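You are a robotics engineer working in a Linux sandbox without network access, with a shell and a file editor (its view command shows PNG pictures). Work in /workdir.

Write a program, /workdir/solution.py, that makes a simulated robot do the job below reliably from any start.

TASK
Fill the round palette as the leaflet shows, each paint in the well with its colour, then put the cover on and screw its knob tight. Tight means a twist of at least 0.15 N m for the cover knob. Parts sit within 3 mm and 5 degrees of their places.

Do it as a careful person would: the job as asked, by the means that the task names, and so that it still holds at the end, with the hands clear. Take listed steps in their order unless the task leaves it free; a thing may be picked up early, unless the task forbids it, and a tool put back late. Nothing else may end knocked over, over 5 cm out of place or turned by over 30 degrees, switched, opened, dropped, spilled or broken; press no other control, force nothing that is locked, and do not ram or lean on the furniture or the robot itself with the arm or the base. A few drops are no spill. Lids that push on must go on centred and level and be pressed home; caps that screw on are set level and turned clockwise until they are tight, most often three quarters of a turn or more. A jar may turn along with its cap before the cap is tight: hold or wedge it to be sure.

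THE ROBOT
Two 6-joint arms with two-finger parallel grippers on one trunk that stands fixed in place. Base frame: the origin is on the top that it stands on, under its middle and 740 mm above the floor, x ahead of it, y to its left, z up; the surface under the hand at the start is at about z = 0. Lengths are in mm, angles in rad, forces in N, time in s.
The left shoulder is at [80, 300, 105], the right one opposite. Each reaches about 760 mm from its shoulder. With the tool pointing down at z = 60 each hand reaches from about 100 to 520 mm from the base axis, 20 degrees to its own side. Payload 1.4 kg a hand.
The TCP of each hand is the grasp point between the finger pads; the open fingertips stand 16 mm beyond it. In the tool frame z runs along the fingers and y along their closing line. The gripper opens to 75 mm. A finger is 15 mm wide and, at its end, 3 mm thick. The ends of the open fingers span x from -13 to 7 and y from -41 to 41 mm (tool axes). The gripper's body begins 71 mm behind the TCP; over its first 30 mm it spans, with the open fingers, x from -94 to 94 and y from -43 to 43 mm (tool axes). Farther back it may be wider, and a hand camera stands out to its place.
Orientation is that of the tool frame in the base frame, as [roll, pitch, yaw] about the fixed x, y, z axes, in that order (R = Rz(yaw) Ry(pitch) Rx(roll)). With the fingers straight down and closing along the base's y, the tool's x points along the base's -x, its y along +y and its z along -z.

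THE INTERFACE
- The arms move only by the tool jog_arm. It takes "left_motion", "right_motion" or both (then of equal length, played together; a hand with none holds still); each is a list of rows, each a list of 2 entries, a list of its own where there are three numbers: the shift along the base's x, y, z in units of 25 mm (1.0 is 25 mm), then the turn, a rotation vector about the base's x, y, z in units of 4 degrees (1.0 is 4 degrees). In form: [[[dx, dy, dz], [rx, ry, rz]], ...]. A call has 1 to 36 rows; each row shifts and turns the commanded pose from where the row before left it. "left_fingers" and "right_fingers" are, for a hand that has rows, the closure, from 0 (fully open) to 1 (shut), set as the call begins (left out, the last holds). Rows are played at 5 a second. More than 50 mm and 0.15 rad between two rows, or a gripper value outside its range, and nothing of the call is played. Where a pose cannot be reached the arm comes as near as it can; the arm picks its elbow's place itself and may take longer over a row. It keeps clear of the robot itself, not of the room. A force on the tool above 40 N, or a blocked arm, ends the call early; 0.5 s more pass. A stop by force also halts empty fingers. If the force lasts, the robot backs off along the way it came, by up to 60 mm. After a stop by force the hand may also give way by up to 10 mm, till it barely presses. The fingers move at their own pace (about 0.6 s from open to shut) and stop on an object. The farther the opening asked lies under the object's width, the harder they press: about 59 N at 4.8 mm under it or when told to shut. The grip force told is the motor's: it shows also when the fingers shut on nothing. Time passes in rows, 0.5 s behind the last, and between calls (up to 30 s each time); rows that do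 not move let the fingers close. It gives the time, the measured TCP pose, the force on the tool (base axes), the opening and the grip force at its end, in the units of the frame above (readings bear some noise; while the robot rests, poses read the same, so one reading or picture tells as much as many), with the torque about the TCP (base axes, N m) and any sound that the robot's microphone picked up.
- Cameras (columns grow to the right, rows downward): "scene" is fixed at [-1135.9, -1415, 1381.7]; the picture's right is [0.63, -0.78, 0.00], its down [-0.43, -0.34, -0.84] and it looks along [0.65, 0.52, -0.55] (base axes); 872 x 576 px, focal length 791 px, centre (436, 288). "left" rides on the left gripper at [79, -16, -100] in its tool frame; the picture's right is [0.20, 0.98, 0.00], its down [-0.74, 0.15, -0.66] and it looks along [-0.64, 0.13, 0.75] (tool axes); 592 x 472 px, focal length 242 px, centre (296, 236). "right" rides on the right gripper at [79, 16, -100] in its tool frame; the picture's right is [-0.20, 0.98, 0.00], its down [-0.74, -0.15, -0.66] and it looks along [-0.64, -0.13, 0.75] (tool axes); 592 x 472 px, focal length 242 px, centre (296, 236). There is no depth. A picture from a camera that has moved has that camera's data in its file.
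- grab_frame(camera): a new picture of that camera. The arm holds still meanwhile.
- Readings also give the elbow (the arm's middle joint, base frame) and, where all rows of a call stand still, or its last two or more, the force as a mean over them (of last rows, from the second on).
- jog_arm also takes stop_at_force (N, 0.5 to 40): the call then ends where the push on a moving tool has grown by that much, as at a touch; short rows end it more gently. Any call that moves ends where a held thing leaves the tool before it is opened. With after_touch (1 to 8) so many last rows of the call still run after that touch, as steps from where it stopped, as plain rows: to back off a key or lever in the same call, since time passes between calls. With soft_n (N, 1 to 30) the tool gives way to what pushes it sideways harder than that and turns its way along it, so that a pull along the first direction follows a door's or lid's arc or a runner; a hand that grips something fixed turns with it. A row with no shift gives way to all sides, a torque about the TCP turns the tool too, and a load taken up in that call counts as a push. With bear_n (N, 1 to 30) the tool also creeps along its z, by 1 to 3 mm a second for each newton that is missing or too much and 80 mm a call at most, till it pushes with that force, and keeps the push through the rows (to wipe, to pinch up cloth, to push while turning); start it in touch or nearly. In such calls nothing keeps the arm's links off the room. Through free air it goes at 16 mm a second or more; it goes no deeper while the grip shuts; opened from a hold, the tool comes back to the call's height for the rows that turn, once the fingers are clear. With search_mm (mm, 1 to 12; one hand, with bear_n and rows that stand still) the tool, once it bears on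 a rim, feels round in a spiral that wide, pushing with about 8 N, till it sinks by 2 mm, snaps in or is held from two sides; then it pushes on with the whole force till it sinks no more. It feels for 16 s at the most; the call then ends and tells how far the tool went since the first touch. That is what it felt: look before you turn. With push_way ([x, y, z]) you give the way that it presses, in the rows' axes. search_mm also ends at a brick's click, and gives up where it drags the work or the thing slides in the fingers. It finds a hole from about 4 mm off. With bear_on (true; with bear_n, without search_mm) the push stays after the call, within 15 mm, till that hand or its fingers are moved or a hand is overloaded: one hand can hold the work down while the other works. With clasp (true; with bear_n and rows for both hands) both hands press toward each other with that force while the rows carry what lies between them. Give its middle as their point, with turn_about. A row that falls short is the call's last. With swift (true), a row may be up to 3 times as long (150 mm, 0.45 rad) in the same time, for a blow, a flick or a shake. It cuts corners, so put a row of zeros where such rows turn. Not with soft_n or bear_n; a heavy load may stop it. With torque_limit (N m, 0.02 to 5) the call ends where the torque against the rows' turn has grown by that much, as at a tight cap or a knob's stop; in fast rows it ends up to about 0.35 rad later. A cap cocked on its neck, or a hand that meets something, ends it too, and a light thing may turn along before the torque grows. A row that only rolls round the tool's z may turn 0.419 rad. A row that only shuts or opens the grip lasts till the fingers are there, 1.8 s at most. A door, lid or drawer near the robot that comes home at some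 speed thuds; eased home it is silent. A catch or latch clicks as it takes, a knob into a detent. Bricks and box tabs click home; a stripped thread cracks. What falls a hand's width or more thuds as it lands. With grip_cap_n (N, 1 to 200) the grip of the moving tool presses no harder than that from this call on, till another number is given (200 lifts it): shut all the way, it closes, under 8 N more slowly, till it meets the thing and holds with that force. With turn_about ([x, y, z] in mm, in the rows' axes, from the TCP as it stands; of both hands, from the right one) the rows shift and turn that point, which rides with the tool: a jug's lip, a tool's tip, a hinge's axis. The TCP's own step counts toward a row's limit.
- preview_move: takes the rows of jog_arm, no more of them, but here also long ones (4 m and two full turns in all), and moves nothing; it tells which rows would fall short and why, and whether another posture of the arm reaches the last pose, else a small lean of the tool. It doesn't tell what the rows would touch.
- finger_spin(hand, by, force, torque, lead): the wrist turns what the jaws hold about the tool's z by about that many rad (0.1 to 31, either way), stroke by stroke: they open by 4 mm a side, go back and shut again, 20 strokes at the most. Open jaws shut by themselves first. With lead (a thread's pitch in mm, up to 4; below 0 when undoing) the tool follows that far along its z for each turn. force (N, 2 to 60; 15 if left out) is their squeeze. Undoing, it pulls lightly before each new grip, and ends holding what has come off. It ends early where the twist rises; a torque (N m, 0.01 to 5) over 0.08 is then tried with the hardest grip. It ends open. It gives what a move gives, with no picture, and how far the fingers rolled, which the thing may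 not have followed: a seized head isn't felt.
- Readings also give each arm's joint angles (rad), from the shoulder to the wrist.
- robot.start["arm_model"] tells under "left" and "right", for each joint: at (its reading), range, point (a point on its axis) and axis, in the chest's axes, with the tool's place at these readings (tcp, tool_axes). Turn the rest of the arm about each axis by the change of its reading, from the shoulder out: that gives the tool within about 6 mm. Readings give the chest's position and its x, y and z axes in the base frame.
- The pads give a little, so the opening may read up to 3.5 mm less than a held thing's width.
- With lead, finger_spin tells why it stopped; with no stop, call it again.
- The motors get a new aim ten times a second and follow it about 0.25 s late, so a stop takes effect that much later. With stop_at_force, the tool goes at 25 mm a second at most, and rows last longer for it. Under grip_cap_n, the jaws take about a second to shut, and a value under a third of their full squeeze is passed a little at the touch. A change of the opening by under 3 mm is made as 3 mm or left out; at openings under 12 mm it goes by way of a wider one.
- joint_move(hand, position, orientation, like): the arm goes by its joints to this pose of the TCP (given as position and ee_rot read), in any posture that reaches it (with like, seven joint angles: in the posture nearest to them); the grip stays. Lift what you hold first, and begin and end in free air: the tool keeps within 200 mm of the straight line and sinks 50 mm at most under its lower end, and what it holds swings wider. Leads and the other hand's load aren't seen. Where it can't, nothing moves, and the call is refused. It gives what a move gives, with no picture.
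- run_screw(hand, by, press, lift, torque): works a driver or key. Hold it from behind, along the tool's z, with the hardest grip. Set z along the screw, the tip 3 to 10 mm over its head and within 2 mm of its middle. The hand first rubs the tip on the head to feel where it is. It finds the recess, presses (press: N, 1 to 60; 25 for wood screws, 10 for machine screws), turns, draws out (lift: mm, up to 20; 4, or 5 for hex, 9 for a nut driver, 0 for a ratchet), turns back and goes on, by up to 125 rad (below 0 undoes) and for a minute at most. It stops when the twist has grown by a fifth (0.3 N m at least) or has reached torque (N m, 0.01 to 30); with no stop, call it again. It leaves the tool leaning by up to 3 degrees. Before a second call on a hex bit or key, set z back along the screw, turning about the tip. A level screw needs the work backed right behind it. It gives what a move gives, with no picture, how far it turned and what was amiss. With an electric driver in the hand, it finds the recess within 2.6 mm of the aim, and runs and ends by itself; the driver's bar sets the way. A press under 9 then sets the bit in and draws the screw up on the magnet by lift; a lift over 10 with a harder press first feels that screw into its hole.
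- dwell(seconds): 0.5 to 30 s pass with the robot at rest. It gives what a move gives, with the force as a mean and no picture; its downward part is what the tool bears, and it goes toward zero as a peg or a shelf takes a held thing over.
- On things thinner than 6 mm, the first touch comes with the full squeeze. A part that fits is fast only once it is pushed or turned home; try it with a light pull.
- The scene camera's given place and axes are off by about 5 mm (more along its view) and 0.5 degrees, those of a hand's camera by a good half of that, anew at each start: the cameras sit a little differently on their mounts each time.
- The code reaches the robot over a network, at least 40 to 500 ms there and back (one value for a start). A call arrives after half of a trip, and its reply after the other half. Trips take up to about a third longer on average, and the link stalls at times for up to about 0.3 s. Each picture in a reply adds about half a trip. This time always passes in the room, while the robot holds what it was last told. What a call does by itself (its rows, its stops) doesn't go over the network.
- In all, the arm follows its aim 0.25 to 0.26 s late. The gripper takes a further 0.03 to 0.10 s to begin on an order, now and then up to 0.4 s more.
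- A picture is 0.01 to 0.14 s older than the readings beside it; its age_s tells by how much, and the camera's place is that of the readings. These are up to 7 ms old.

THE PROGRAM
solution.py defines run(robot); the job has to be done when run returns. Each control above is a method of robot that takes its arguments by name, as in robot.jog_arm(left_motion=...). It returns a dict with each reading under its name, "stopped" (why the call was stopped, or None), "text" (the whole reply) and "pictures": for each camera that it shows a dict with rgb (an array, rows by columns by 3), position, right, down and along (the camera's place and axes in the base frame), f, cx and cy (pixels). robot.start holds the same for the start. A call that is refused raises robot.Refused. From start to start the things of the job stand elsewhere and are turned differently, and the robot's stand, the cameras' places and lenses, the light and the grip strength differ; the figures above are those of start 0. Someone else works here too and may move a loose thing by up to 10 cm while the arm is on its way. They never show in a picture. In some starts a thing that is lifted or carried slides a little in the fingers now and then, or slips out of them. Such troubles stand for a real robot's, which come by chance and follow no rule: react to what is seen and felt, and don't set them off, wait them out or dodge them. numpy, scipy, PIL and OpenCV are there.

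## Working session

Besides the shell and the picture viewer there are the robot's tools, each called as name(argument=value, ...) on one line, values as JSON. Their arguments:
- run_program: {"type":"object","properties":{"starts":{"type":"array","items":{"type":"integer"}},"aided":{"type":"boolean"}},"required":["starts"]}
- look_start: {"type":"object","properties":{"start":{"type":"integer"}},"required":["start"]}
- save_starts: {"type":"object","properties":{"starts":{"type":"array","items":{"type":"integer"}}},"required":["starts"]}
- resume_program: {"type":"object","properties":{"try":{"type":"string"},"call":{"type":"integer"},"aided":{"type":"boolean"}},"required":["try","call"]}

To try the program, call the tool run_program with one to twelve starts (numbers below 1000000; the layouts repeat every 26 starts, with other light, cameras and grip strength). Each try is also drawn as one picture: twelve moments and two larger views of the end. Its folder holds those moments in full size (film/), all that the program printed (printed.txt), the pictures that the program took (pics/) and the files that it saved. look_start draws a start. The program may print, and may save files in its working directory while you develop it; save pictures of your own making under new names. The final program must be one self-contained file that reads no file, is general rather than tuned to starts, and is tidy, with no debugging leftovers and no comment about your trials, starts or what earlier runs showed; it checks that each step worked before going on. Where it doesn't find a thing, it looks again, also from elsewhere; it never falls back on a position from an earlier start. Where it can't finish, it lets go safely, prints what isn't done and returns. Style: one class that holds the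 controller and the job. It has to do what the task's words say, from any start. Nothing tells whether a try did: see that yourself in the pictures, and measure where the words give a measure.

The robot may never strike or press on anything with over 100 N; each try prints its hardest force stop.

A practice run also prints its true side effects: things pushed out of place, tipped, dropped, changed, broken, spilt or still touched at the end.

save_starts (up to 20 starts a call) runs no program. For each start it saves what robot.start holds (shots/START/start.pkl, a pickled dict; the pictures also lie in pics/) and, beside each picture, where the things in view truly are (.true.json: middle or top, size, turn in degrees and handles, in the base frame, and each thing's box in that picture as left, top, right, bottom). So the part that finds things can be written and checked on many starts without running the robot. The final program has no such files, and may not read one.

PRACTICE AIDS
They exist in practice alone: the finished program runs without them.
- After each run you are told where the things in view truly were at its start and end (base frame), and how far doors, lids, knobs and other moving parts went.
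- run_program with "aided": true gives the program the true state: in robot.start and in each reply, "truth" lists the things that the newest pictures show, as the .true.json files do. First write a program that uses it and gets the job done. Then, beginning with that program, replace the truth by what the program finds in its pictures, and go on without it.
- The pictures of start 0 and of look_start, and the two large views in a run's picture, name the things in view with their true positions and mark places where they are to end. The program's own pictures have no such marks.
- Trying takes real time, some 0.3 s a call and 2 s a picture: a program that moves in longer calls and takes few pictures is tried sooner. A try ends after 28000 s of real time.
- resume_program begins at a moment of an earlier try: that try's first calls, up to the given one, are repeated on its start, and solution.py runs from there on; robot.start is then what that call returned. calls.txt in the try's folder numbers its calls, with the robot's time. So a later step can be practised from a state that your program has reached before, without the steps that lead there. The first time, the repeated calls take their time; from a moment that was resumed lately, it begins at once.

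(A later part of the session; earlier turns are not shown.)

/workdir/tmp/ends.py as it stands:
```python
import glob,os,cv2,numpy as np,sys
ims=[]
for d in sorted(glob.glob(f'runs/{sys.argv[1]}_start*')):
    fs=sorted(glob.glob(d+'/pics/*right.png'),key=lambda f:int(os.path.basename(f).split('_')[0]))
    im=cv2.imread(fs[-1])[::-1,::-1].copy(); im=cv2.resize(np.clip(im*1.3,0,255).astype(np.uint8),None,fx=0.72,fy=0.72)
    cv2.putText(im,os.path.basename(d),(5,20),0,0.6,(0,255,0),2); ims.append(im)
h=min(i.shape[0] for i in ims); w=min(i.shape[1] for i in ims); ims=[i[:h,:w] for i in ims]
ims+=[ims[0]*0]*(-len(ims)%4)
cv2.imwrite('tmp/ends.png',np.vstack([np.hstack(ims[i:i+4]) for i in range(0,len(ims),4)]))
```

View /workdir/tmp/ends.png

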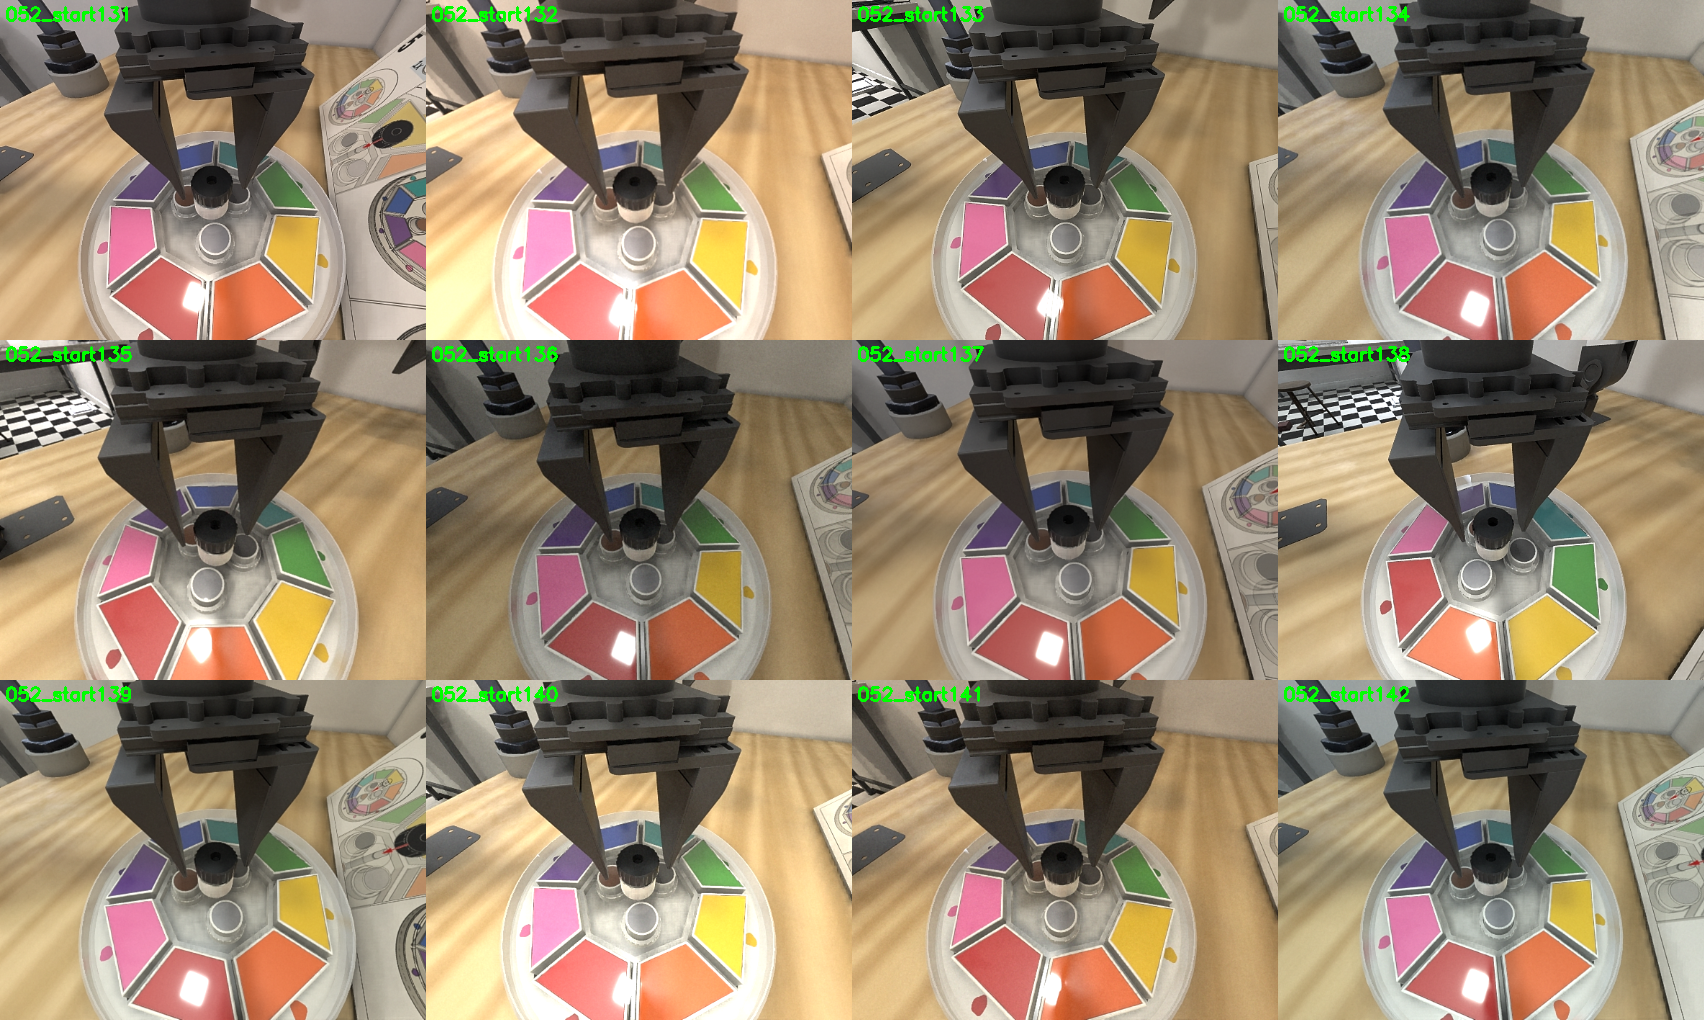

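View /workdir/runs/052_start139/film.png

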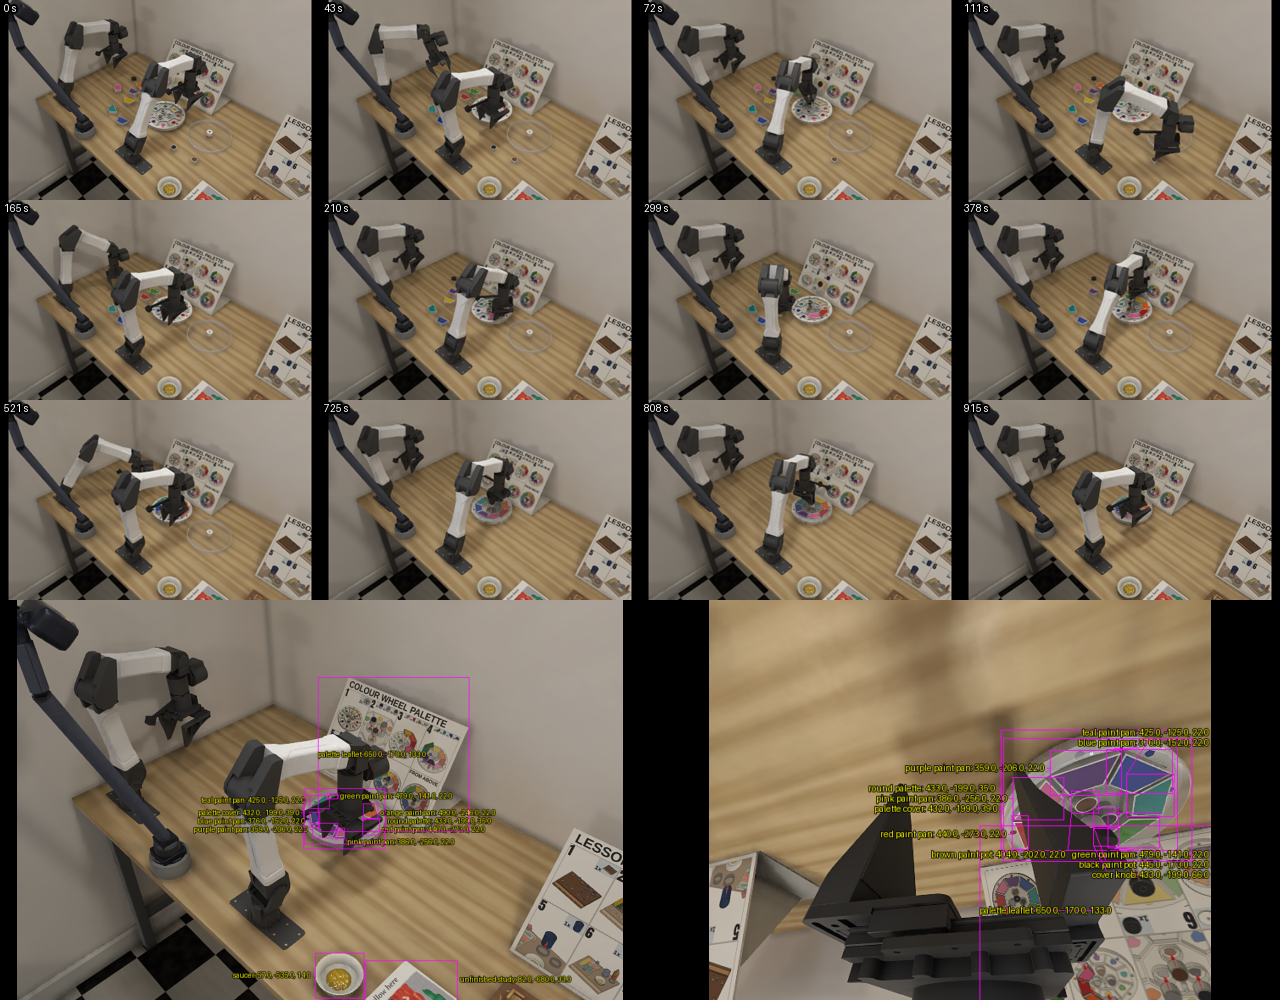

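```bash
cd /workdir && cp solution.py tmp/final_052.py && cp -r src tmp/src_052
```

```text
(no output)
```

run_program(starts=[143,144,145,146,147,148,149,150,151,152,153,154])

```text
start 143: the program ran to its end; ended at 876 s after 449 calls; force stops 0; side effects: none; picture: runs/053_start143/film.png
truly, at the start (base frame, mm): round palette middle [341.0, -200.0, 35.0], turned -95.0 degrees; blue paint pan middle [284.0, -17.0, 10.0], turned -16.0 degrees; red paint pan middle [408.0, -21.0, 10.0], turned 4.0 degrees; green paint pan middle [474.0, -21.0, 10.0], turned 13.0 degrees; yellow paint pan middle [200.0, 60.0, 10.0], turned 21.0 degrees; purple paint pan middle [363.0, 72.0, 10.0], turned 4.0 degrees; orange paint pan middle [546.0, 79.0, 10.0], turned -27.0 degrees; teal paint pan middle [294.0, 147.0, 10.0], turned 8.0 degrees; pink paint pan middle [387.0, 198.0, 10.0], turned -5.0 degrees; grey paint pot middle [125.0, -238.0, 10.0], turned -71.0 degrees; black paint pot middle [264.0, -405.0, 10.0], turned -101.0 degrees; brown paint pot middle [172.0, -415.0, 10.0], turned -100.0 degrees; palette cover middle [414.0, -454.0, 18.0], turned -90.0 degrees; cover knob middle [426.0, 64.0, 9.0], turned -58.0 degrees; palette leaflet middle [646.0, -233.0, 133.0], turned -91.0 degrees; saucer middle [57.0, -535.0, 14.0], turned -90.0 degrees
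truly, at the end (base frame, mm): round palette middle [341.0, -200.0, 35.0], turned -95.0 degrees; blue paint pan middle [294.0, -143.0, 22.0], turned 130.0 degrees; red paint pan middle [334.0, -274.0, 22.0], turned -95.0 degrees; green paint pan middle [398.0, -153.0, 22.0], turned 40.0 degrees; yellow paint pan middle [415.0, -207.0, 22.0], turned -5.0 degrees; purple paint pan middle [268.0, -193.0, 22.0], turned 175.0 degrees; orange paint pan middle [388.0, -257.0, 22.0], turned -50.0 degrees; teal paint pan middle [348.0, -126.0, 22.0], turned 85.0 degrees; pink paint pan middle [284.0, -247.0, 22.0], turned -140.0 degrees; grey paint pot middle [353.0, -225.0, 22.0], turned -151.0 degrees; black paint pot middle [357.0, -177.0, 22.0], turned -14.0 degrees; brown paint pot middle [312.0, -197.0, 22.0], turned -28.0 degrees; palette cover middle [341.0, -200.0, 39.0], turned -55.0 degrees; cover knob middle [341.0, -200.0, 66.0], turned -148.0 degrees; saucer middle [57.0, -535.0, 14.0], turned -90.0 degrees; palette leaflet middle [646.0, -233.0, 133.0], turned -91.0 degrees
The palette is filled, its cover is on and the knob is tight.

start 144: the program ran to its end; ended at 1004 s after 461 calls; force stops 0; side effects: none; picture: runs/053_start144/film.png
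truly, at the start (base frame, mm): round palette middle [359.0, -185.0, 35.0], turned -91.0 degrees; blue paint pan middle [191.0, -109.0, 10.0], turned 12.0 degrees; red paint pan middle [385.0, -15.0, 10.0], turned 1.0 degrees; green paint pan middle [495.0, -18.0, 10.0], turned -5.0 degrees; yellow paint pan middle [320.0, 31.0, 10.0], turned 7.0 degrees; purple paint pan middle [383.0, 77.0, 10.0], turned 2.0 degrees; orange paint pan middle [512.0, 92.0, 10.0], turned -24.0 degrees; teal paint pan middle [264.0, 166.0, 10.0], turned -45.0 degrees; pink paint pan middle [412.0, 196.0, 10.0], turned -3.0 degrees; grey paint pot middle [184.0, -371.0, 10.0], turned -107.0 degrees; black paint pot middle [216.0, -423.0, 10.0], turned -97.0 degrees; brown paint pot middle [227.0, -528.0, 10.0], turned -64.0 degrees; palette cover middle [404.0, -485.0, 18.0], turned -86.0 degrees; cover knob middle [566.0, 181.0, 9.0], turned -60.0 degrees; palette leaflet middle [646.0, -208.0, 133.0], turned -89.0 degrees; saucer middle [57.0, -535.0, 14.0], turned -90.0 degrees
truly, at the end (base frame, mm): round palette middle [359.0, -185.0, 35.0], turned -91.0 degrees; blue paint pan middle [308.0, -132.0, 22.0], turned 134.0 degrees; red paint pan middle [358.0, -258.0, 22.0], turned -91.0 degrees; green paint pan middle [412.0, -134.0, 22.0], turned 44.0 degrees; yellow paint pan middle [433.0, -186.0, 22.0], turned -1.0 degrees; purple paint pan middle [285.0, -183.0, 22.0], turned 179.0 degrees; orange paint pan middle [411.0, -239.0, 22.0], turned -46.0 degrees; teal paint pan middle [360.0, -111.0, 22.0], turned 89.0 degrees; pink paint pan middle [306.0, -236.0, 22.0], turned -136.0 degrees; grey paint pot middle [373.0, -209.0, 22.0], turned -83.0 degrees; black paint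 pot middle [374.0, -161.0, 22.0], turned 7.0 degrees; brown paint pot middle [330.0, -184.0, 22.0], turned -17.0 degrees; palette cover middle [359.0, -185.0, 39.0], turned -33.0 degrees; cover knob middle [359.0, -185.0, 66.0], turned -168.0 degrees; saucer middle [57.0, -535.0, 14.0], turned -90.0 degrees; palette leaflet middle [646.0, -208.0, 133.0], turned -89.0 degrees
The palette is filled, its cover is on and the knob is tight.

start 145: the program ran to its end; ended at 1017 s after 502 calls; force stops 0; side effects: none; picture: runs/053_start145/film.png
truly, at the start (base frame, mm): round palette middle [364.0, -205.0, 35.0], turned -97.0 degrees; blue paint pan middle [313.0, -23.0, 10.0], turned -10.0 degrees; red paint pan middle [385.0, -15.0, 10.0], turned 1.0 degrees; green paint pan middle [460.0, -25.0, 10.0], turned 8.0 degrees; yellow paint pan middle [243.0, 18.0, 10.0], turned 15.0 degrees; purple paint pan middle [385.0, 77.0, 10.0], turned 6.0 degrees; orange paint pan middle [473.0, 80.0, 10.0], turned -4.0 degrees; teal paint pan middle [279.0, 119.0, 10.0], turned -18.0 degrees; pink paint pan middle [408.0, 182.0, 10.0], turned -1.0 degrees; grey paint pot middle [137.0, -238.0, 10.0], turned -122.0 degrees; black paint pot middle [251.0, -380.0, 10.0], turned -66.0 degrees; palette cover middle [479.0, -460.0, 18.0], turned -92.0 degrees; cover knob middle [509.0, 177.0, 9.0], turned -118.0 degrees; palette leaflet middle [627.0, -110.0, 133.0], turned -89.0 degrees; saucer middle [57.0, -535.0, 14.0], turned -90.0 degrees
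truly, at the end (base frame, mm): round palette middle [364.0, -205.0, 35.0], turned -97.0 degrees; blue paint pan middle [318.0, -146.0, 22.0], turned 127.0 degrees; red paint pan middle [355.0, -278.0, 22.0], turned -97.0 degrees; green paint pan middle [422.0, -159.0, 22.0], turned 37.0 degrees; yellow paint pan middle [437.0, -214.0, 22.0], turned -7.0 degrees; purple paint pan middle [291.0, -195.0, 22.0], turned 173.0 degrees; orange paint pan middle [409.0, -263.0, 22.0], turned -52.0 degrees; teal paint pan middle [373.0, -131.0, 22.0], turned 83.0 degrees; pink paint pan middle [306.0, -250.0, 22.0], turned -142.0 degrees; grey paint pot middle [376.0, -231.0, 22.0], turned -158.0 degrees; black paint pot middle [381.0, -183.0, 22.0], turned 4.0 degrees; brown paint pot middle [335.0, -201.0, 22.0], turned -133.0 degrees; palette cover middle [364.0, -205.0, 39.0], turned -111.0 degrees; cover knob middle [364.0, -205.0, 66.0], turned 71.0 degrees; saucer middle [57.0, -535.0, 14.0], turned -90.0 degrees; unfinished study middle [82.0, -680.0, 33.0], turned -90.0 degrees
Trouble with the red pan: stopped in row 5 (right hand): the held thing left the tool; the commanded pose is now the measured one.
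The palette is filled, its cover is on and the knob is tight.

start 146: the program ran to its end; ended at 1118 s after 513 calls; force stops 0; side effects: none; picture: runs/053_start146/film.png
truly, at the start (base frame, mm): round palette middle [350.0, -210.0, 35.0], turned -83.0 degrees; blue paint pan middle [258.0, -29.0, 10.0], turned -3.0 degrees; red paint pan middle [318.0, -25.0, 10.0], turned 6.0 degrees; green paint pan middle [430.0, -27.0, 10.0], turned 11.0 degrees; yellow paint pan middle [273.0, 75.0, 10.0], turned 50.0 degrees; purple paint pan middle [355.0, 75.0, 10.0], turned 5.0 degrees; orange paint pan middle [476.0, 91.0, 10.0], turned -3.0 degrees; teal paint pan middle [269.0, 187.0, 10.0], turned 14.0 degrees; pink paint pan middle [382.0, 216.0, 10.0], turned -5.0 degrees; grey paint pot middle [229.0, -376.0, 10.0], turned -126.0 degrees; black paint pot middle [154.0, -331.0, 10.0], turned -60.0 degrees; brown paint pot middle [188.0, -442.0, 10.0], turned -91.0 degrees; palette cover middle [453.0, -500.0, 18.0], turned -94.0 degrees; cover knob middle [539.0, 161.0, 9.0], turned -92.0 degrees; unfinished study middle [82.0, -680.0, 33.0], turned -90.0 degrees; saucer middle [57.0, -535.0, 14.0], turned -90.0 degrees
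truly, at the end (base frame, mm): round palette middle [349.0, -210.0, 35.0], turned -83.0 degrees; blue paint pan middle [291.0, -164.0, 22.0], turned 142.0 degrees; red paint pan middle [358.0, -283.0, 22.0], turned -83.0 degrees; green paint pan middle [396.0, -151.0, 22.0], turned 52.0 degrees; yellow paint pan middle [423.0, -201.0, 22.0], turned 7.0 degrees; purple paint pan middle [276.0, -218.0, 22.0], turned -173.0 degrees; orange paint pan middle [408.0, -256.0, 22.0], turned -38.0 degrees; teal paint pan middle [340.0, -136.0, 22.0], turned 96.0 degrees; pink paint pan middle [304.0, -267.0, 22.0], turned -128.0 degrees; grey paint pot middle [367.0, -232.0, 22.0], turned -147.0 degrees; black paint pot middle [361.0, -184.0, 22.0], turned 68.0 degrees; brown paint pot middle [321.0, -214.0, 22.0], turned -38.0 degrees; palette cover middle [349.0, -209.0, 39.0], turned -93.0 degrees; cover knob middle [349.0, -210.0, 66.0], turned 68.0 degrees; saucer middle [57.0, -535.0, 14.0], turned -90.0 degrees; unfinished study middle [82.0, -680.0, 33.0], turned -90.0 degrees
The palette is filled, its cover is on and the knob is tight.

start 147: the program ran to its end; ended at 956 s after 488 calls; force stops 0; side effects: none; picture: runs/053_start147/film.png
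truly, at the start (base frame, mm): round palette middle [296.0, -154.0, 35.0], turned -100.0 degrees; blue paint pan middle [181.0, 41.0, 10.0], turned 10.0 degrees; red paint pan middle [307.0, 35.0, 10.0], turned 4.0 degrees; green paint pan middle [401.0, 34.0, 10.0], turned 14.0 degrees; yellow paint pan middle [247.0, 127.0, 10.0], turned 11.0 degrees; purple paint pan middle [335.0, 127.0, 10.0], turned 6.0 degrees; orange paint pan middle [398.0, 148.0, 10.0], turned -5.0 degrees; teal paint pan middle [171.0, 242.0, 10.0], turned 15.0 degrees; pink paint pan middle [296.0, 246.0, 10.0], turned -31.0 degrees; grey paint pot middle [135.0, -243.0, 10.0], turned -94.0 degrees; black paint pot middle [162.0, -322.0, 10.0], turned -116.0 degrees; brown paint pot middle [200.0, -437.0, 10.0], turned -95.0 degrees; palette cover middle [368.0, -456.0, 18.0], turned -83.0 degrees; cover knob middle [459.0, 206.0, 9.0], turned -89.0 degrees; palette leaflet middle [572.0, -54.0, 133.0], turned -89.0 degrees
truly, at the end (base frame, mm): round palette middle [296.0, -154.0, 35.0], turned -100.0 degrees; blue paint pan middle [254.0, -94.0, 22.0], turned 125.0 degrees; red paint pan middle [283.0, -227.0, 22.0], turned -100.0 degrees; green paint pan middle [357.0, -112.0, 22.0], turned 35.0 degrees; yellow paint pan middle [368.0, -168.0, 22.0], turned -10.0 degrees; purple paint pan middle [223.0, -142.0, 22.0], turned 170.0 degrees; orange paint pan middle [338.0, -214.0, 22.0], turned -55.0 degrees; teal paint pan middle [308.0, -82.0, 22.0], turned 80.0 degrees; pink paint pan middle [235.0, -197.0, 22.0], turned -145.0 degrees; grey paint pot middle [306.0, -180.0, 22.0], turned -180.0 degrees; black paint pot middle [314.0, -132.0, 22.0], turned -6.0 degrees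; brown paint pot middle [268.0, -150.0, 22.0], turned -59.0 degrees; palette cover middle [295.0, -154.0, 39.0], turned -24.0 degrees; cover knob middle [296.0, -154.0, 66.0], turned 66.0 degrees; saucer middle [7.0, -485.0, 14.0], turned -90.0 degrees; unfinished study middle [32.0, -630.0, 33.0], turned -90.0 degrees
The palette is filled, its cover is on and the knob is tight.

start 148: the program ran to its end; ended at 961 s after 495 calls; force stops 0; side effects: none; picture: runs/053_start148/film.png
truly, at the start (base frame, mm): round palette middle [333.0, -149.0, 35.0], turned -89.0 degrees; blue paint pan middle [258.0, 23.0, 10.0], turned -3.0 degrees; red paint pan middle [343.0, 33.0, 10.0], turned -19.0 degrees; green paint pan middle [476.0, 32.0, 10.0], turned 28.0 degrees; yellow paint pan middle [183.0, 103.0, 10.0], turned 10.0 degrees; purple paint pan middle [264.0, 125.0, 10.0], turned -1.0 degrees; orange paint pan middle [442.0, 148.0, 10.0], turned -5.0 degrees; teal paint pan middle [253.0, 263.0, 10.0], turned -22.0 degrees; pink paint pan middle [332.0, 237.0, 10.0], turned 10.0 degrees; grey paint pot middle [150.0, -214.0, 10.0], turned -107.0 degrees; black paint pot middle [146.0, -375.0, 10.0], turned -70.0 degrees; palette cover middle [348.0, -405.0, 18.0], turned -88.0 degrees; cover knob middle [519.0, 137.0, 9.0], turned -92.0 degrees; palette leaflet middle [593.0, -242.0, 133.0], turned -91.0 degrees
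truly, at the end (base frame, mm): round palette middle [332.0, -149.0, 35.0], turned -89.0 degrees; blue paint pan middle [280.0, -98.0, 22.0], turned 135.0 degrees; red paint pan middle [334.0, -223.0, 22.0], turned -90.0 degrees; green paint pan middle [384.0, -97.0, 22.0], turned 46.0 degrees; yellow paint pan middle [406.0, -149.0, 22.0], turned 1.0 degrees; purple paint pan middle [259.0, -150.0, 22.0], turned -180.0 degrees; orange paint pan middle [386.0, -201.0, 22.0], turned -44.0 degrees; teal paint pan middle [331.0, -75.0, 22.0], turned 90.0 degrees; pink paint pan middle [281.0, -202.0, 22.0], turned -135.0 degrees; grey paint pot middle [347.0, -174.0, 22.0], turned -152.0 degrees; black paint pot middle [346.0, -125.0, 22.0], turned -22.0 degrees; brown paint pot middle [305.0, -150.0, 22.0], turned 27.0 degrees; palette cover middle [332.0, -149.0, 39.0], turned -42.0 degrees; cover knob middle [332.0, -149.0, 66.0], turned 46.0 degrees; saucer middle [7.0, -485.0, 14.0], turned -90.0 degrees; palette leaflet middle [593.0, -242.0, 133.0], turned -91.0 degrees
The palette is filled, its cover is on and the knob is tight.

start 149: the program ran to its end; ended at 897 s after 457 calls; force stops 0; side effects: none; picture: runs/053_start149/film.png
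truly, at the start (base frame, mm): round palette middle [361.0, -212.0, 35.0], turned -92.0 degrees; blue paint pan middle [279.0, -28.0, 10.0], turned -16.0 degrees; red paint pan middle [382.0, -20.0, 10.0], turned 13.0 degrees; green paint pan middle [500.0, -42.0, 10.0], turned 9.0 degrees; yellow paint pan middle [178.0, 26.0, 10.0], turned 16.0 degrees; purple paint pan middle [383.0, 75.0, 10.0], turned 8.0 degrees; orange paint pan middle [450.0, 94.0, 10.0], turned 1.0 degrees; teal paint pan middle [189.0, 156.0, 10.0], turned 9.0 degrees; pink paint pan middle [264.0, 139.0, 10.0], turned 4.0 degrees; grey paint pot middle [222.0, -381.0, 10.0], turned -88.0 degrees; brown paint pot middle [156.0, -478.0, 10.0], turned -89.0 degrees; palette cover middle [410.0, -462.0, 18.0], turned -90.0 degrees; cover knob middle [563.0, 107.0, 9.0], turned -98.0 degrees; palette leaflet middle [639.0, -200.0, 133.0], turned -91.0 degrees; saucer middle [57.0, -535.0, 14.0], turned -90.0 degrees
truly, at the end (base frame, mm): round palette middle [361.0, -212.0, 35.0], turned -92.0 degrees; blue paint pan middle [310.0, -159.0, 22.0], turned 133.0 degrees; red paint pan middle [359.0, -286.0, 22.0], turned -92.0 degrees; green paint pan middle [415.0, -161.0, 22.0], turned 43.0 degrees; yellow paint pan middle [436.0, -215.0, 22.0], turned -2.0 degrees; purple paint pan middle [287.0, -209.0, 22.0], turned 178.0 degrees; orange paint pan middle [412.0, -266.0, 22.0], turned -47.0 degrees; teal paint pan middle [363.0, -138.0, 22.0], turned 88.0 degrees; pink paint pan middle [308.0, -262.0, 22.0], turned -137.0 degrees; grey paint pot middle [375.0, -237.0, 22.0], turned -119.0 degrees; black paint pot middle [376.0, -188.0, 22.0], turned 29.0 degrees; brown paint pot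 middle [333.0, -212.0, 22.0], turned -25.0 degrees; palette cover middle [360.0, -212.0, 39.0], turned -51.0 degrees; cover knob middle [361.0, -212.0, 66.0], turned 131.0 degrees; saucer middle [57.0, -535.0, 14.0], turned -90.0 degrees; palette leaflet middle [639.0, -200.0, 133.0], turned -91.0 degrees
The palette is filled, its cover is on and the knob is tight.

start 150: the program ran to its end; ended at 843 s after 433 calls; force stops 0; side effects: none; picture: runs/053_start150/film.png
truly, at the start (base frame, mm): round palette middle [324.0, -202.0, 35.0], turned -83.0 degrees; blue paint pan middle [278.0, -18.0, 10.0], turned -13.0 degrees; red paint pan middle [370.0, -16.0, 10.0], turned 2.0 degrees; green paint pan middle [480.0, -18.0, 10.0], turned -4.0 degrees; yellow paint pan middle [214.0, 81.0, 10.0], turned 33.0 degrees; purple paint pan middle [390.0, 75.0, 10.0], turned -1.0 degrees; orange paint pan middle [491.0, 87.0, 10.0], turned 14.0 degrees; teal paint pan middle [277.0, 177.0, 10.0], turned 9.0 degrees; pink paint pan middle [375.0, 214.0, 10.0], turned -30.0 degrees; grey paint pot middle [218.0, -373.0, 10.0], turned -76.0 degrees; black paint pot middle [210.0, -421.0, 10.0], turned -99.0 degrees; brown paint pot middle [237.0, -503.0, 10.0], turned -106.0 degrees; palette cover middle [404.0, -482.0, 18.0], turned -96.0 degrees; cover knob middle [558.0, 168.0, 9.0], turned -101.0 degrees; palette leaflet middle [644.0, -168.0, 133.0], turned -88.0 degrees; saucer middle [57.0, -535.0, 14.0], turned -90.0 degrees
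truly, at the end (base frame, mm): round palette middle [324.0, -202.0, 35.0], turned -83.0 degrees; blue paint pan middle [266.0, -157.0, 22.0], turned 141.0 degrees; red paint pan middle [334.0, -275.0, 22.0], turned -83.0 degrees; green paint pan middle [369.0, -143.0, 22.0], turned 52.0 degrees; yellow paint pan middle [398.0, -193.0, 22.0], turned 7.0 degrees; purple paint pan middle [251.0, -210.0, 22.0], turned -173.0 degrees; orange paint pan middle [383.0, -248.0, 22.0], turned -38.0 degrees; teal paint pan middle [315.0, -129.0, 22.0], turned 97.0 degrees; pink paint pan middle [279.0, -260.0, 22.0], turned -128.0 degrees; grey paint pot middle [342.0, -224.0, 22.0], turned -98.0 degrees; black paint pot middle [335.0, -176.0, 22.0], turned 43.0 degrees; brown paint pot middle [297.0, -205.0, 22.0], turned -54.0 degrees; palette cover middle [324.0, -202.0, 39.0], turned -46.0 degrees; cover knob middle [324.0, -202.0, 66.0], turned 153.0 degrees; saucer middle [57.0, -535.0, 14.0], turned -90.0 degrees; unfinished study middle [82.0, -680.0, 33.0], turned -90.0 degrees
The palette is filled, its cover is on and the knob is tight.

start 151: the program ran to its end; ended at 996 s after 481 calls; force stops 0; side effects: none; picture: runs/053_start151/film.png
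truly, at the start (base frame, mm): round palette middle [364.0, -207.0, 35.0], turned -97.0 degrees; blue paint pan middle [291.0, -17.0, 10.0], turned 13.0 degrees; red paint pan middle [400.0, -18.0, 10.0], turned -9.0 degrees; green paint pan middle [481.0, -30.0, 10.0], turned -3.0 degrees; yellow paint pan middle [207.0, 46.0, 10.0], turned 42.0 degrees; purple paint pan middle [401.0, 73.0, 10.0], turned 2.0 degrees; orange paint pan middle [467.0, 82.0, 10.0], turned -13.0 degrees; teal paint pan middle [307.0, 214.0, 10.0], turned -35.0 degrees; pink paint pan middle [314.0, 96.0, 10.0], turned 1.0 degrees; grey paint pot middle [234.0, -377.0, 10.0], turned -78.0 degrees; brown paint pot middle [218.0, -440.0, 10.0], turned -103.0 degrees; palette cover middle [412.0, -515.0, 18.0], turned -79.0 degrees; cover knob middle [470.0, 193.0, 9.0], turned -99.0 degrees; palette leaflet middle [633.0, -116.0, 133.0], turned -93.0 degrees; saucer middle [57.0, -535.0, 14.0], turned -90.0 degrees
truly, at the end (base frame, mm): round palette middle [364.0, -207.0, 35.0], turned -97.0 degrees; blue paint pan middle [319.0, -150.0, 22.0], turned 129.0 degrees; red paint pan middle [356.0, -280.0, 22.0], turned -97.0 degrees; green paint pan middle [423.0, -162.0, 22.0], turned 38.0 degrees; yellow paint pan middle [437.0, -217.0, 22.0], turned -7.0 degrees; purple paint pan middle [291.0, -198.0, 22.0], turned 173.0 degrees; orange paint pan middle [410.0, -266.0, 22.0], turned -52.0 degrees; teal paint pan middle [373.0, -134.0, 22.0], turned 83.0 degrees; pink paint pan middle [306.0, -253.0, 22.0], turned -142.0 degrees; grey paint pot middle [376.0, -233.0, 22.0], turned -114.0 degrees; black paint pot middle [381.0, -185.0, 22.0], turned -34.0 degrees; brown paint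 pot middle [336.0, -204.0, 22.0], turned -63.0 degrees; palette cover middle [365.0, -208.0, 39.0], turned -32.0 degrees; cover knob middle [364.0, -207.0, 66.0], turned 152.0 degrees; saucer middle [57.0, -535.0, 14.0], turned -90.0 degrees; unfinished study middle [82.0, -680.0, 33.0], turned -90.0 degrees
Trouble with the orange pan: stopped in row 3 (left hand): the held thing left the tool; the commanded pose is now the measured one.
The palette is filled, its cover is on and the knob is tight.

start 152: the program ran to its end; ended at 982 s after 448 calls; force stops 0; side effects: none; picture: runs/053_start152/film.png
truly, at the start (base frame, mm): round palette middle [329.0, -189.0, 35.0], turned -90.0 degrees; blue paint pan middle [243.0, -20.0, 10.0], turned -13.0 degrees; red paint pan middle [402.0, -25.0, 10.0], turned -1.0 degrees; green paint pan middle [486.0, -47.0, 10.0], turned -8.0 degrees; yellow paint pan middle [312.0, 40.0, 10.0], turned 2.0 degrees; purple paint pan middle [385.0, 77.0, 10.0], turned 6.0 degrees; orange paint pan middle [508.0, 95.0, 10.0], turned -20.0 degrees; teal paint pan middle [177.0, 139.0, 10.0], turned 4.0 degrees; pink paint pan middle [367.0, 174.0, 10.0], turned 11.0 degrees; black paint pot middle [194.0, -411.0, 10.0], turned -117.0 degrees; brown paint pot middle [258.0, -507.0, 10.0], turned -82.0 degrees; palette cover middle [402.0, -466.0, 18.0], turned -89.0 degrees; cover knob middle [587.0, 101.0, 9.0], turned -110.0 degrees; palette leaflet middle [638.0, -200.0, 133.0], turned -90.0 degrees; saucer middle [57.0, -535.0, 14.0], turned -90.0 degrees
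truly, at the end (base frame, mm): round palette middle [329.0, -189.0, 35.0], turned -90.0 degrees; blue paint pan middle [277.0, -137.0, 22.0], turned 135.0 degrees; red paint pan middle [329.0, -263.0, 22.0], turned -90.0 degrees; green paint pan middle [382.0, -138.0, 22.0], turned 45.0 degrees; yellow paint pan middle [404.0, -190.0, 22.0], turned 0.0 degrees; purple paint pan middle [255.0, -189.0, 22.0], turned 180.0 degrees; orange paint pan middle [381.0, -243.0, 22.0], turned -45.0 degrees; teal paint pan middle [330.0, -115.0, 22.0], turned 90.0 degrees; pink paint pan middle [276.0, -241.0, 22.0], turned -135.0 degrees; grey paint pot middle [344.0, -214.0, 22.0], turned -136.0 degrees; black paint pot middle [343.0, -165.0, 22.0], turned -10.0 degrees; brown paint pot middle [300.0, -189.0, 22.0], turned -95.0 degrees; palette cover middle [329.0, -190.0, 39.0], turned -43.0 degrees; cover knob middle [329.0, -189.0, 66.0], turned 132.0 degrees; saucer middle [57.0, -535.0, 14.0], turned -90.0 degrees; palette leaflet middle [638.0, -200.0, 133.0], turned -90.0 degrees
The palette is filled, its cover is on and the knob is tight.

start 153: the program ran to its end; ended at 905 s after 458 calls; force stops 0; side effects: none; picture: runs/053_start153/film.png
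truly, at the start (base frame, mm): round palette middle [385.0, -196.0, 35.0], turned -87.0 degrees; blue paint pan middle [187.0, -142.0, 10.0], turned -37.0 degrees; red paint pan middle [363.0, -21.0, 10.0], turned 14.0 degrees; green paint pan middle [426.0, -14.0, 10.0], turned -3.0 degrees; yellow paint pan middle [252.0, 7.0, 10.0], turned 39.0 degrees; purple paint pan middle [385.0, 77.0, 10.0], turned 6.0 degrees; orange paint pan middle [490.0, -24.0, 10.0], turned 0.0 degrees; teal paint pan middle [216.0, 180.0, 10.0], turned -45.0 degrees; pink paint pan middle [348.0, 184.0, 10.0], turned -20.0 degrees; grey paint pot middle [223.0, -319.0, 10.0], turned -74.0 degrees; black paint pot middle [151.0, -331.0, 10.0], turned -75.0 degrees; brown paint pot middle [190.0, -470.0, 10.0], turned -122.0 degrees; palette cover middle [405.0, -460.0, 18.0], turned -89.0 degrees; cover knob middle [589.0, 54.0, 9.0], turned -69.0 degrees; palette leaflet middle [638.0, -204.0, 133.0], turned -90.0 degrees; saucer middle [57.0, -535.0, 14.0], turned -90.0 degrees
truly, at the end (base frame, mm): round palette middle [385.0, -196.0, 35.0], turned -87.0 degrees; blue paint pan middle [330.0, -147.0, 22.0], turned 138.0 degrees; red paint pan middle [389.0, -269.0, 22.0], turned -87.0 degrees; green paint pan middle [435.0, -141.0, 22.0], turned 49.0 degrees; yellow paint pan middle [459.0, -192.0, 22.0], turned 3.0 degrees; purple paint pan middle [311.0, -199.0, 22.0], turned -177.0 degrees; orange paint pan middle [440.0, -245.0, 22.0], turned -42.0 degrees; teal paint pan middle [381.0, -122.0, 22.0], turned 93.0 degrees; pink paint pan middle [336.0, -250.0, 22.0], turned -132.0 degrees; grey paint pot middle [401.0, -220.0, 22.0], turned -96.0 degrees; black paint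 pot middle [398.0, -170.0, 22.0], turned 51.0 degrees; brown paint pot middle [356.0, -197.0, 22.0], turned -68.0 degrees; palette cover middle [386.0, -195.0, 39.0], turned -41.0 degrees; cover knob middle [385.0, -196.0, 66.0], turned -145.0 degrees; saucer middle [57.0, -535.0, 14.0], turned -90.0 degrees; palette leaflet middle [638.0, -204.0, 133.0], turned -90.0 degrees
The palette is filled, its cover is on and the knob is tight.

start 154: the program ran to its end; ended at 1004 s after 452 calls; force stops 0; side effects: none; picture: runs/053_start154/film.png
truly, at the start (base frame, mm): round palette middle [388.0, -202.0, 35.0], turned -97.0 degrees; blue paint pan middle [227.0, 2.0, 10.0], turned -13.0 degrees; red paint pan middle [307.0, -23.0, 10.0], turned 11.0 degrees; green paint pan middle [504.0, -20.0, 10.0], turned 1.0 degrees; yellow paint pan middle [298.0, 70.0, 10.0], turned 2.0 degrees; purple paint pan middle [383.0, 24.0, 10.0], turned 25.0 degrees; orange paint pan middle [477.0, 82.0, 10.0], turned -29.0 degrees; teal paint pan middle [223.0, 190.0, 10.0], turned 19.0 degrees; pink paint pan middle [396.0, 213.0, 10.0], turned 2.0 degrees; black paint pot middle [255.0, -411.0, 10.0], turned -73.0 degrees; brown paint pot middle [146.0, -416.0, 10.0], turned -86.0 degrees; palette cover middle [419.0, -462.0, 18.0], turned -89.0 degrees; cover knob middle [532.0, 172.0, 9.0], turned -74.0 degrees; palette leaflet middle [652.0, -233.0, 133.0], turned -90.0 degrees; saucer middle [57.0, -535.0, 14.0], turned -90.0 degrees
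truly, at the end (base frame, mm): round palette middle [388.0, -202.0, 35.0], turned -97.0 degrees; blue paint pan middle [343.0, -144.0, 22.0], turned 129.0 degrees; red paint pan middle [379.0, -276.0, 22.0], turned -96.0 degrees; green paint pan middle [447.0, -157.0, 22.0], turned 38.0 degrees; yellow paint pan middle [462.0, -212.0, 22.0], turned -7.0 degrees; purple paint pan middle [315.0, -193.0, 22.0], turned 173.0 degrees; orange paint pan middle [434.0, -260.0, 22.0], turned -52.0 degrees; teal paint pan middle [397.0, -129.0, 22.0], turned 83.0 degrees; pink paint pan middle [330.0, -248.0, 22.0], turned -142.0 degrees; grey paint pot middle [400.0, -228.0, 22.0], turned -96.0 degrees; black paint pot middle [406.0, -180.0, 22.0], turned 11.0 degrees; brown paint pot middle [360.0, -199.0, 22.0], turned -3.0 degrees; palette cover middle [388.0, -202.0, 39.0], turned -46.0 degrees; cover knob middle [388.0, -202.0, 66.0], turned -170.0 degrees; saucer middle [57.0, -535.0, 14.0], turned -90.0 degrees; palette leaflet middle [652.0, -233.0, 133.0], turned -90.0 degrees
The palette is filled, its cover is on and the knob is tight.
```

```bash
cd /workdir && cat > tmp/chk.py <<'EOF'
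import numpy as np
# palette, blue, red, green, yellow, purple, orange, teal, pink (x y turn); grey, black, brown, cover, knob (x y)
D={143:"341 -200 -95 294 -143 130 334 -274 -95 398 -153 40 415 -207 -5 268 -193 175 388 -257 -50 348 -126 85 284 -247 -140 353 -225 357 -177 312 -197 341 -200 341 -200",
144:"359 -185 -91 308 -132 134 358 -258 -91 412 -134 44 433 -186 -1 285 -183 179 411 -239 -46 360 -111 89 306 -236 -136 373 -209 374 -161 330 -184 359 -185 359 -185",
145:"364 -205 -97 318 -146 127 355 -278 -97 422 -159 37 437 -214 -7 291 -195 173 409 -263 -52 373 -131 83 306 -250 -142 376 -231 381 -183 335 -201 364 -205 364 -205",
146:"349 -210 -83 291 -164 142 358 -283 -83 396 -151 52 423 -201 7 276 -218 -173 408 -256 -38 340 -136 96 304 -267 -128 367 -232 361 -184 321 -214 349 -209 349 -210",
147:"296 -154 -100 254 -94 125 283 -227 -100 357 -112 35 368 -168 -10 223 -142 170 338 -214 -55 308 -82 80 235 -197 -145 306 -180 314 -132 268 -150 295 -154 296 -154",
148:"332 -149 -89 280 -98 135 334 -223 -90 384 -97 46 406 -149 1 259 -150 -180 386 -201 -44 331 -75 90 281 -202 -135 347 -174 346 -125 305 -150 332 -149 332 -149",
149:"361 -212 -92 310 -159 133 359 -286 -92 415 -161 43 436 -215 -2 287 -209 178 412 -266 -47 363 -138 88 308 -262 -137 375 -237 376 -188 333 -212 360 -212 361 -212",
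150:"324 -202 -83 266 -157 141 334 -275 -83 369 -143 52 398 -193 7 251 -210 -173 383 -248 -38 315 -129 97 279 -260 -128 342 -224 335 -176 297 -205 324 -202 324 -202",
151:"364 -207 -97 319 -150 129 356 -280 -97 423 -162 38 437 -217 -7 291 -198 173 410 -266 -52 373 -134 83 306 -253 -142 376 -233 381 -185 336 -204 365 -208 364 -207",
152:"329 -189 -90 277 -137 135 329 -263 -90 382 -138 45 404 -190 0 255 -189 180 381 -243 -45 330 -115 90 276 -241 -135 344 -214 343 -165 300 -189 329 -190 329 -189",
153:"385 -196 -87 330 -147 138 389 -269 -87 435 -141 49 459 -192 3 311 -199 -177 440 -245 -42 381 -122 93 336 -250 -132 401 -220 398 -170 356 -197 386 -195 385 -196",
154:"388 -202 -97 343 -144 129 379 -276 -96 447 -157 38 462 -212 -7 315 -193 173 434 -260 -52 397 -129 83 330 -248 -142 400 -228 406 -180 360 -199 388 -202 388 -202"}
for s,t in D.items():
    v=np.array(t.split(),float); c=v[:2]; y=v[2]+90; P=v[3:27].reshape(8,3); R=v[27:].reshape(5,2)
    u=lambda a:np.array([np.cos(np.radians(a)),np.sin(np.radians(a))])
    e=[np.linalg.norm(p[:2]-c-74*u(y+b)) for p,b in zip(P,(135,270,45,0,180,315,90,225))]
    a=[abs((p[2]-y-b+180)%360-180) for p,b in zip(P,(135,270,45,0,180,315,90,225))]
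    r=[np.linalg.norm(p-c-k*u(y+b)) for p,(k,b) in zip(R,((28.54,300),(28.54,60),(28.54,180),(0,0),(0,0)))]
    print(s,'pans %.1f mm %.0f deg; round %.1f mm'%(max(e),max(a),max(r)))
EOF
python3 tmp/chk.py; python3 tmp/ends.py 053; cmp solution.py runs/053_start143/solution.py && echo same; grep -n "open(\|print(\|truth\|import " solution.py
```

```text
143 pans 0.9 mm 0 deg; round 0.9 mm
144 pans 1.0 mm 0 deg; round 1.0 mm
145 pans 1.1 mm 1 deg; round 0.9 mm
146 pans 1.6 mm 1 deg; round 1.1 mm
147 pans 1.4 mm 0 deg; round 1.0 mm
148 pans 1.4 mm 1 deg; round 1.6 mm
149 pans 1.2 mm 0 deg; round 1.1 mm
150 pans 1.1 mm 1 deg; round 1.4 mm
151 pans 1.4 mm 1 deg; round 1.4 mm
152 pans 1.7 mm 0 deg; round 1.0 mm
153 pans 1.1 mm 1 deg; round 1.4 mm
154 pans 1.1 mm 1 deg; round 1.1 mm
same
8:import contextlib
9:import itertools
10:import re
11:from types import SimpleNamespace
13:import cv2
14:import numpy as np
15:from scipy.spatial.transform import Rotation
1841:                print(f"Trouble with {title_of(name)}: {failure}.")
1859:                print(f"The {hand} hand can't draw back: {failure}.")
1869:            print(f"Not done: {', '.join(map(title_of, undone))} ({failure}).")
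1871:            print("The palette is filled, its cover is on and the knob is tight.")
```

View /workdir/tmp/ends.png

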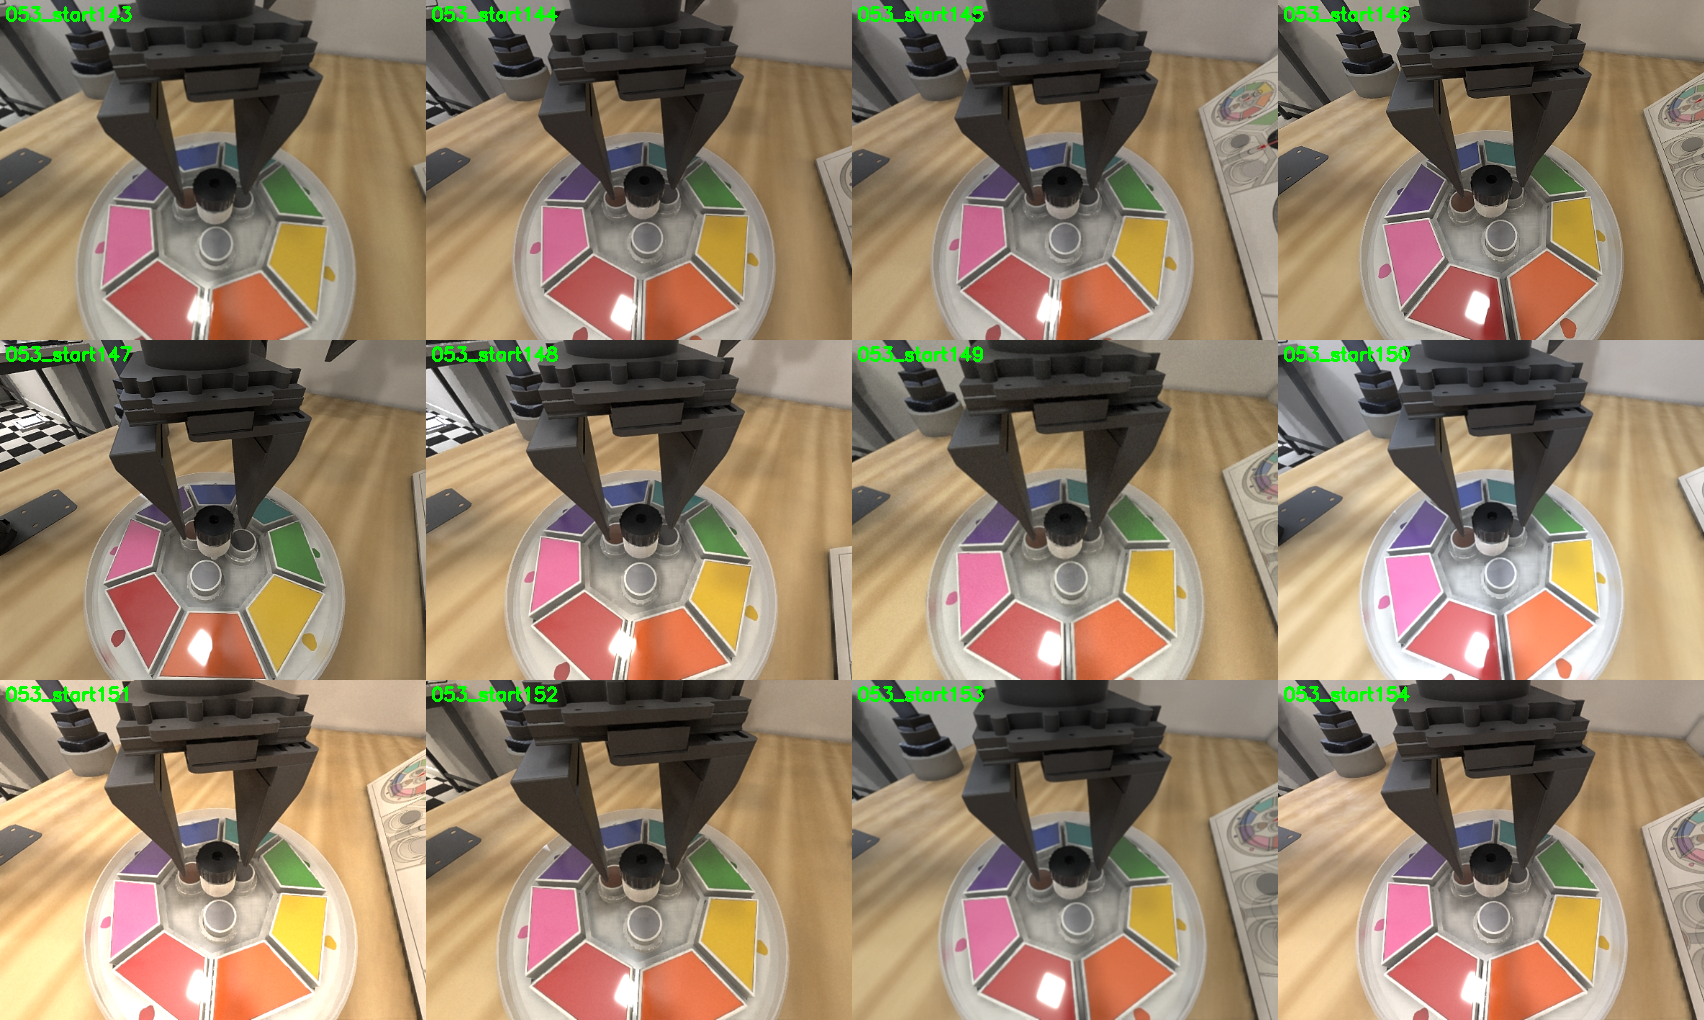

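```bash
cd /workdir && python3 - <<'EOF'
import glob,os,cv2,numpy as np
d='runs/052_start131'
t=[l.split() for l in open(d+'/calls.txt').read().split('\n') if l]
fs=[f for f in sorted(glob.glob(d+'/pics/*.png'),key=lambda f:int(os.path.basename(f).split('_')[0])) if not os.path.basename(f).startswith('000_')]
T=[l[1] for l in t if l[3]=='grab_frame']
L=[(d+'/pics/000_right.png','0')]+[(f,s) for f,s in zip(fs,T) if 'right' in f][:11]
ims=[]
for f,s in L:
    im=cv2.imread(f)[::-1,::-1].copy(); im=cv2.resize(np.clip(im*1.3,0,255).astype(np.uint8),None,fx=0.6,fy=0.6); cv2.putText(im,f'{s} s',(5,20),0,0.6,(0,255,0),2); ims.append(im)
cv2.imwrite('tmp/a.png',np.vstack([np.hstack(ims[i:i+4]) for i in range(0,12,4)]))
EOF
```

```text
(no output)
```

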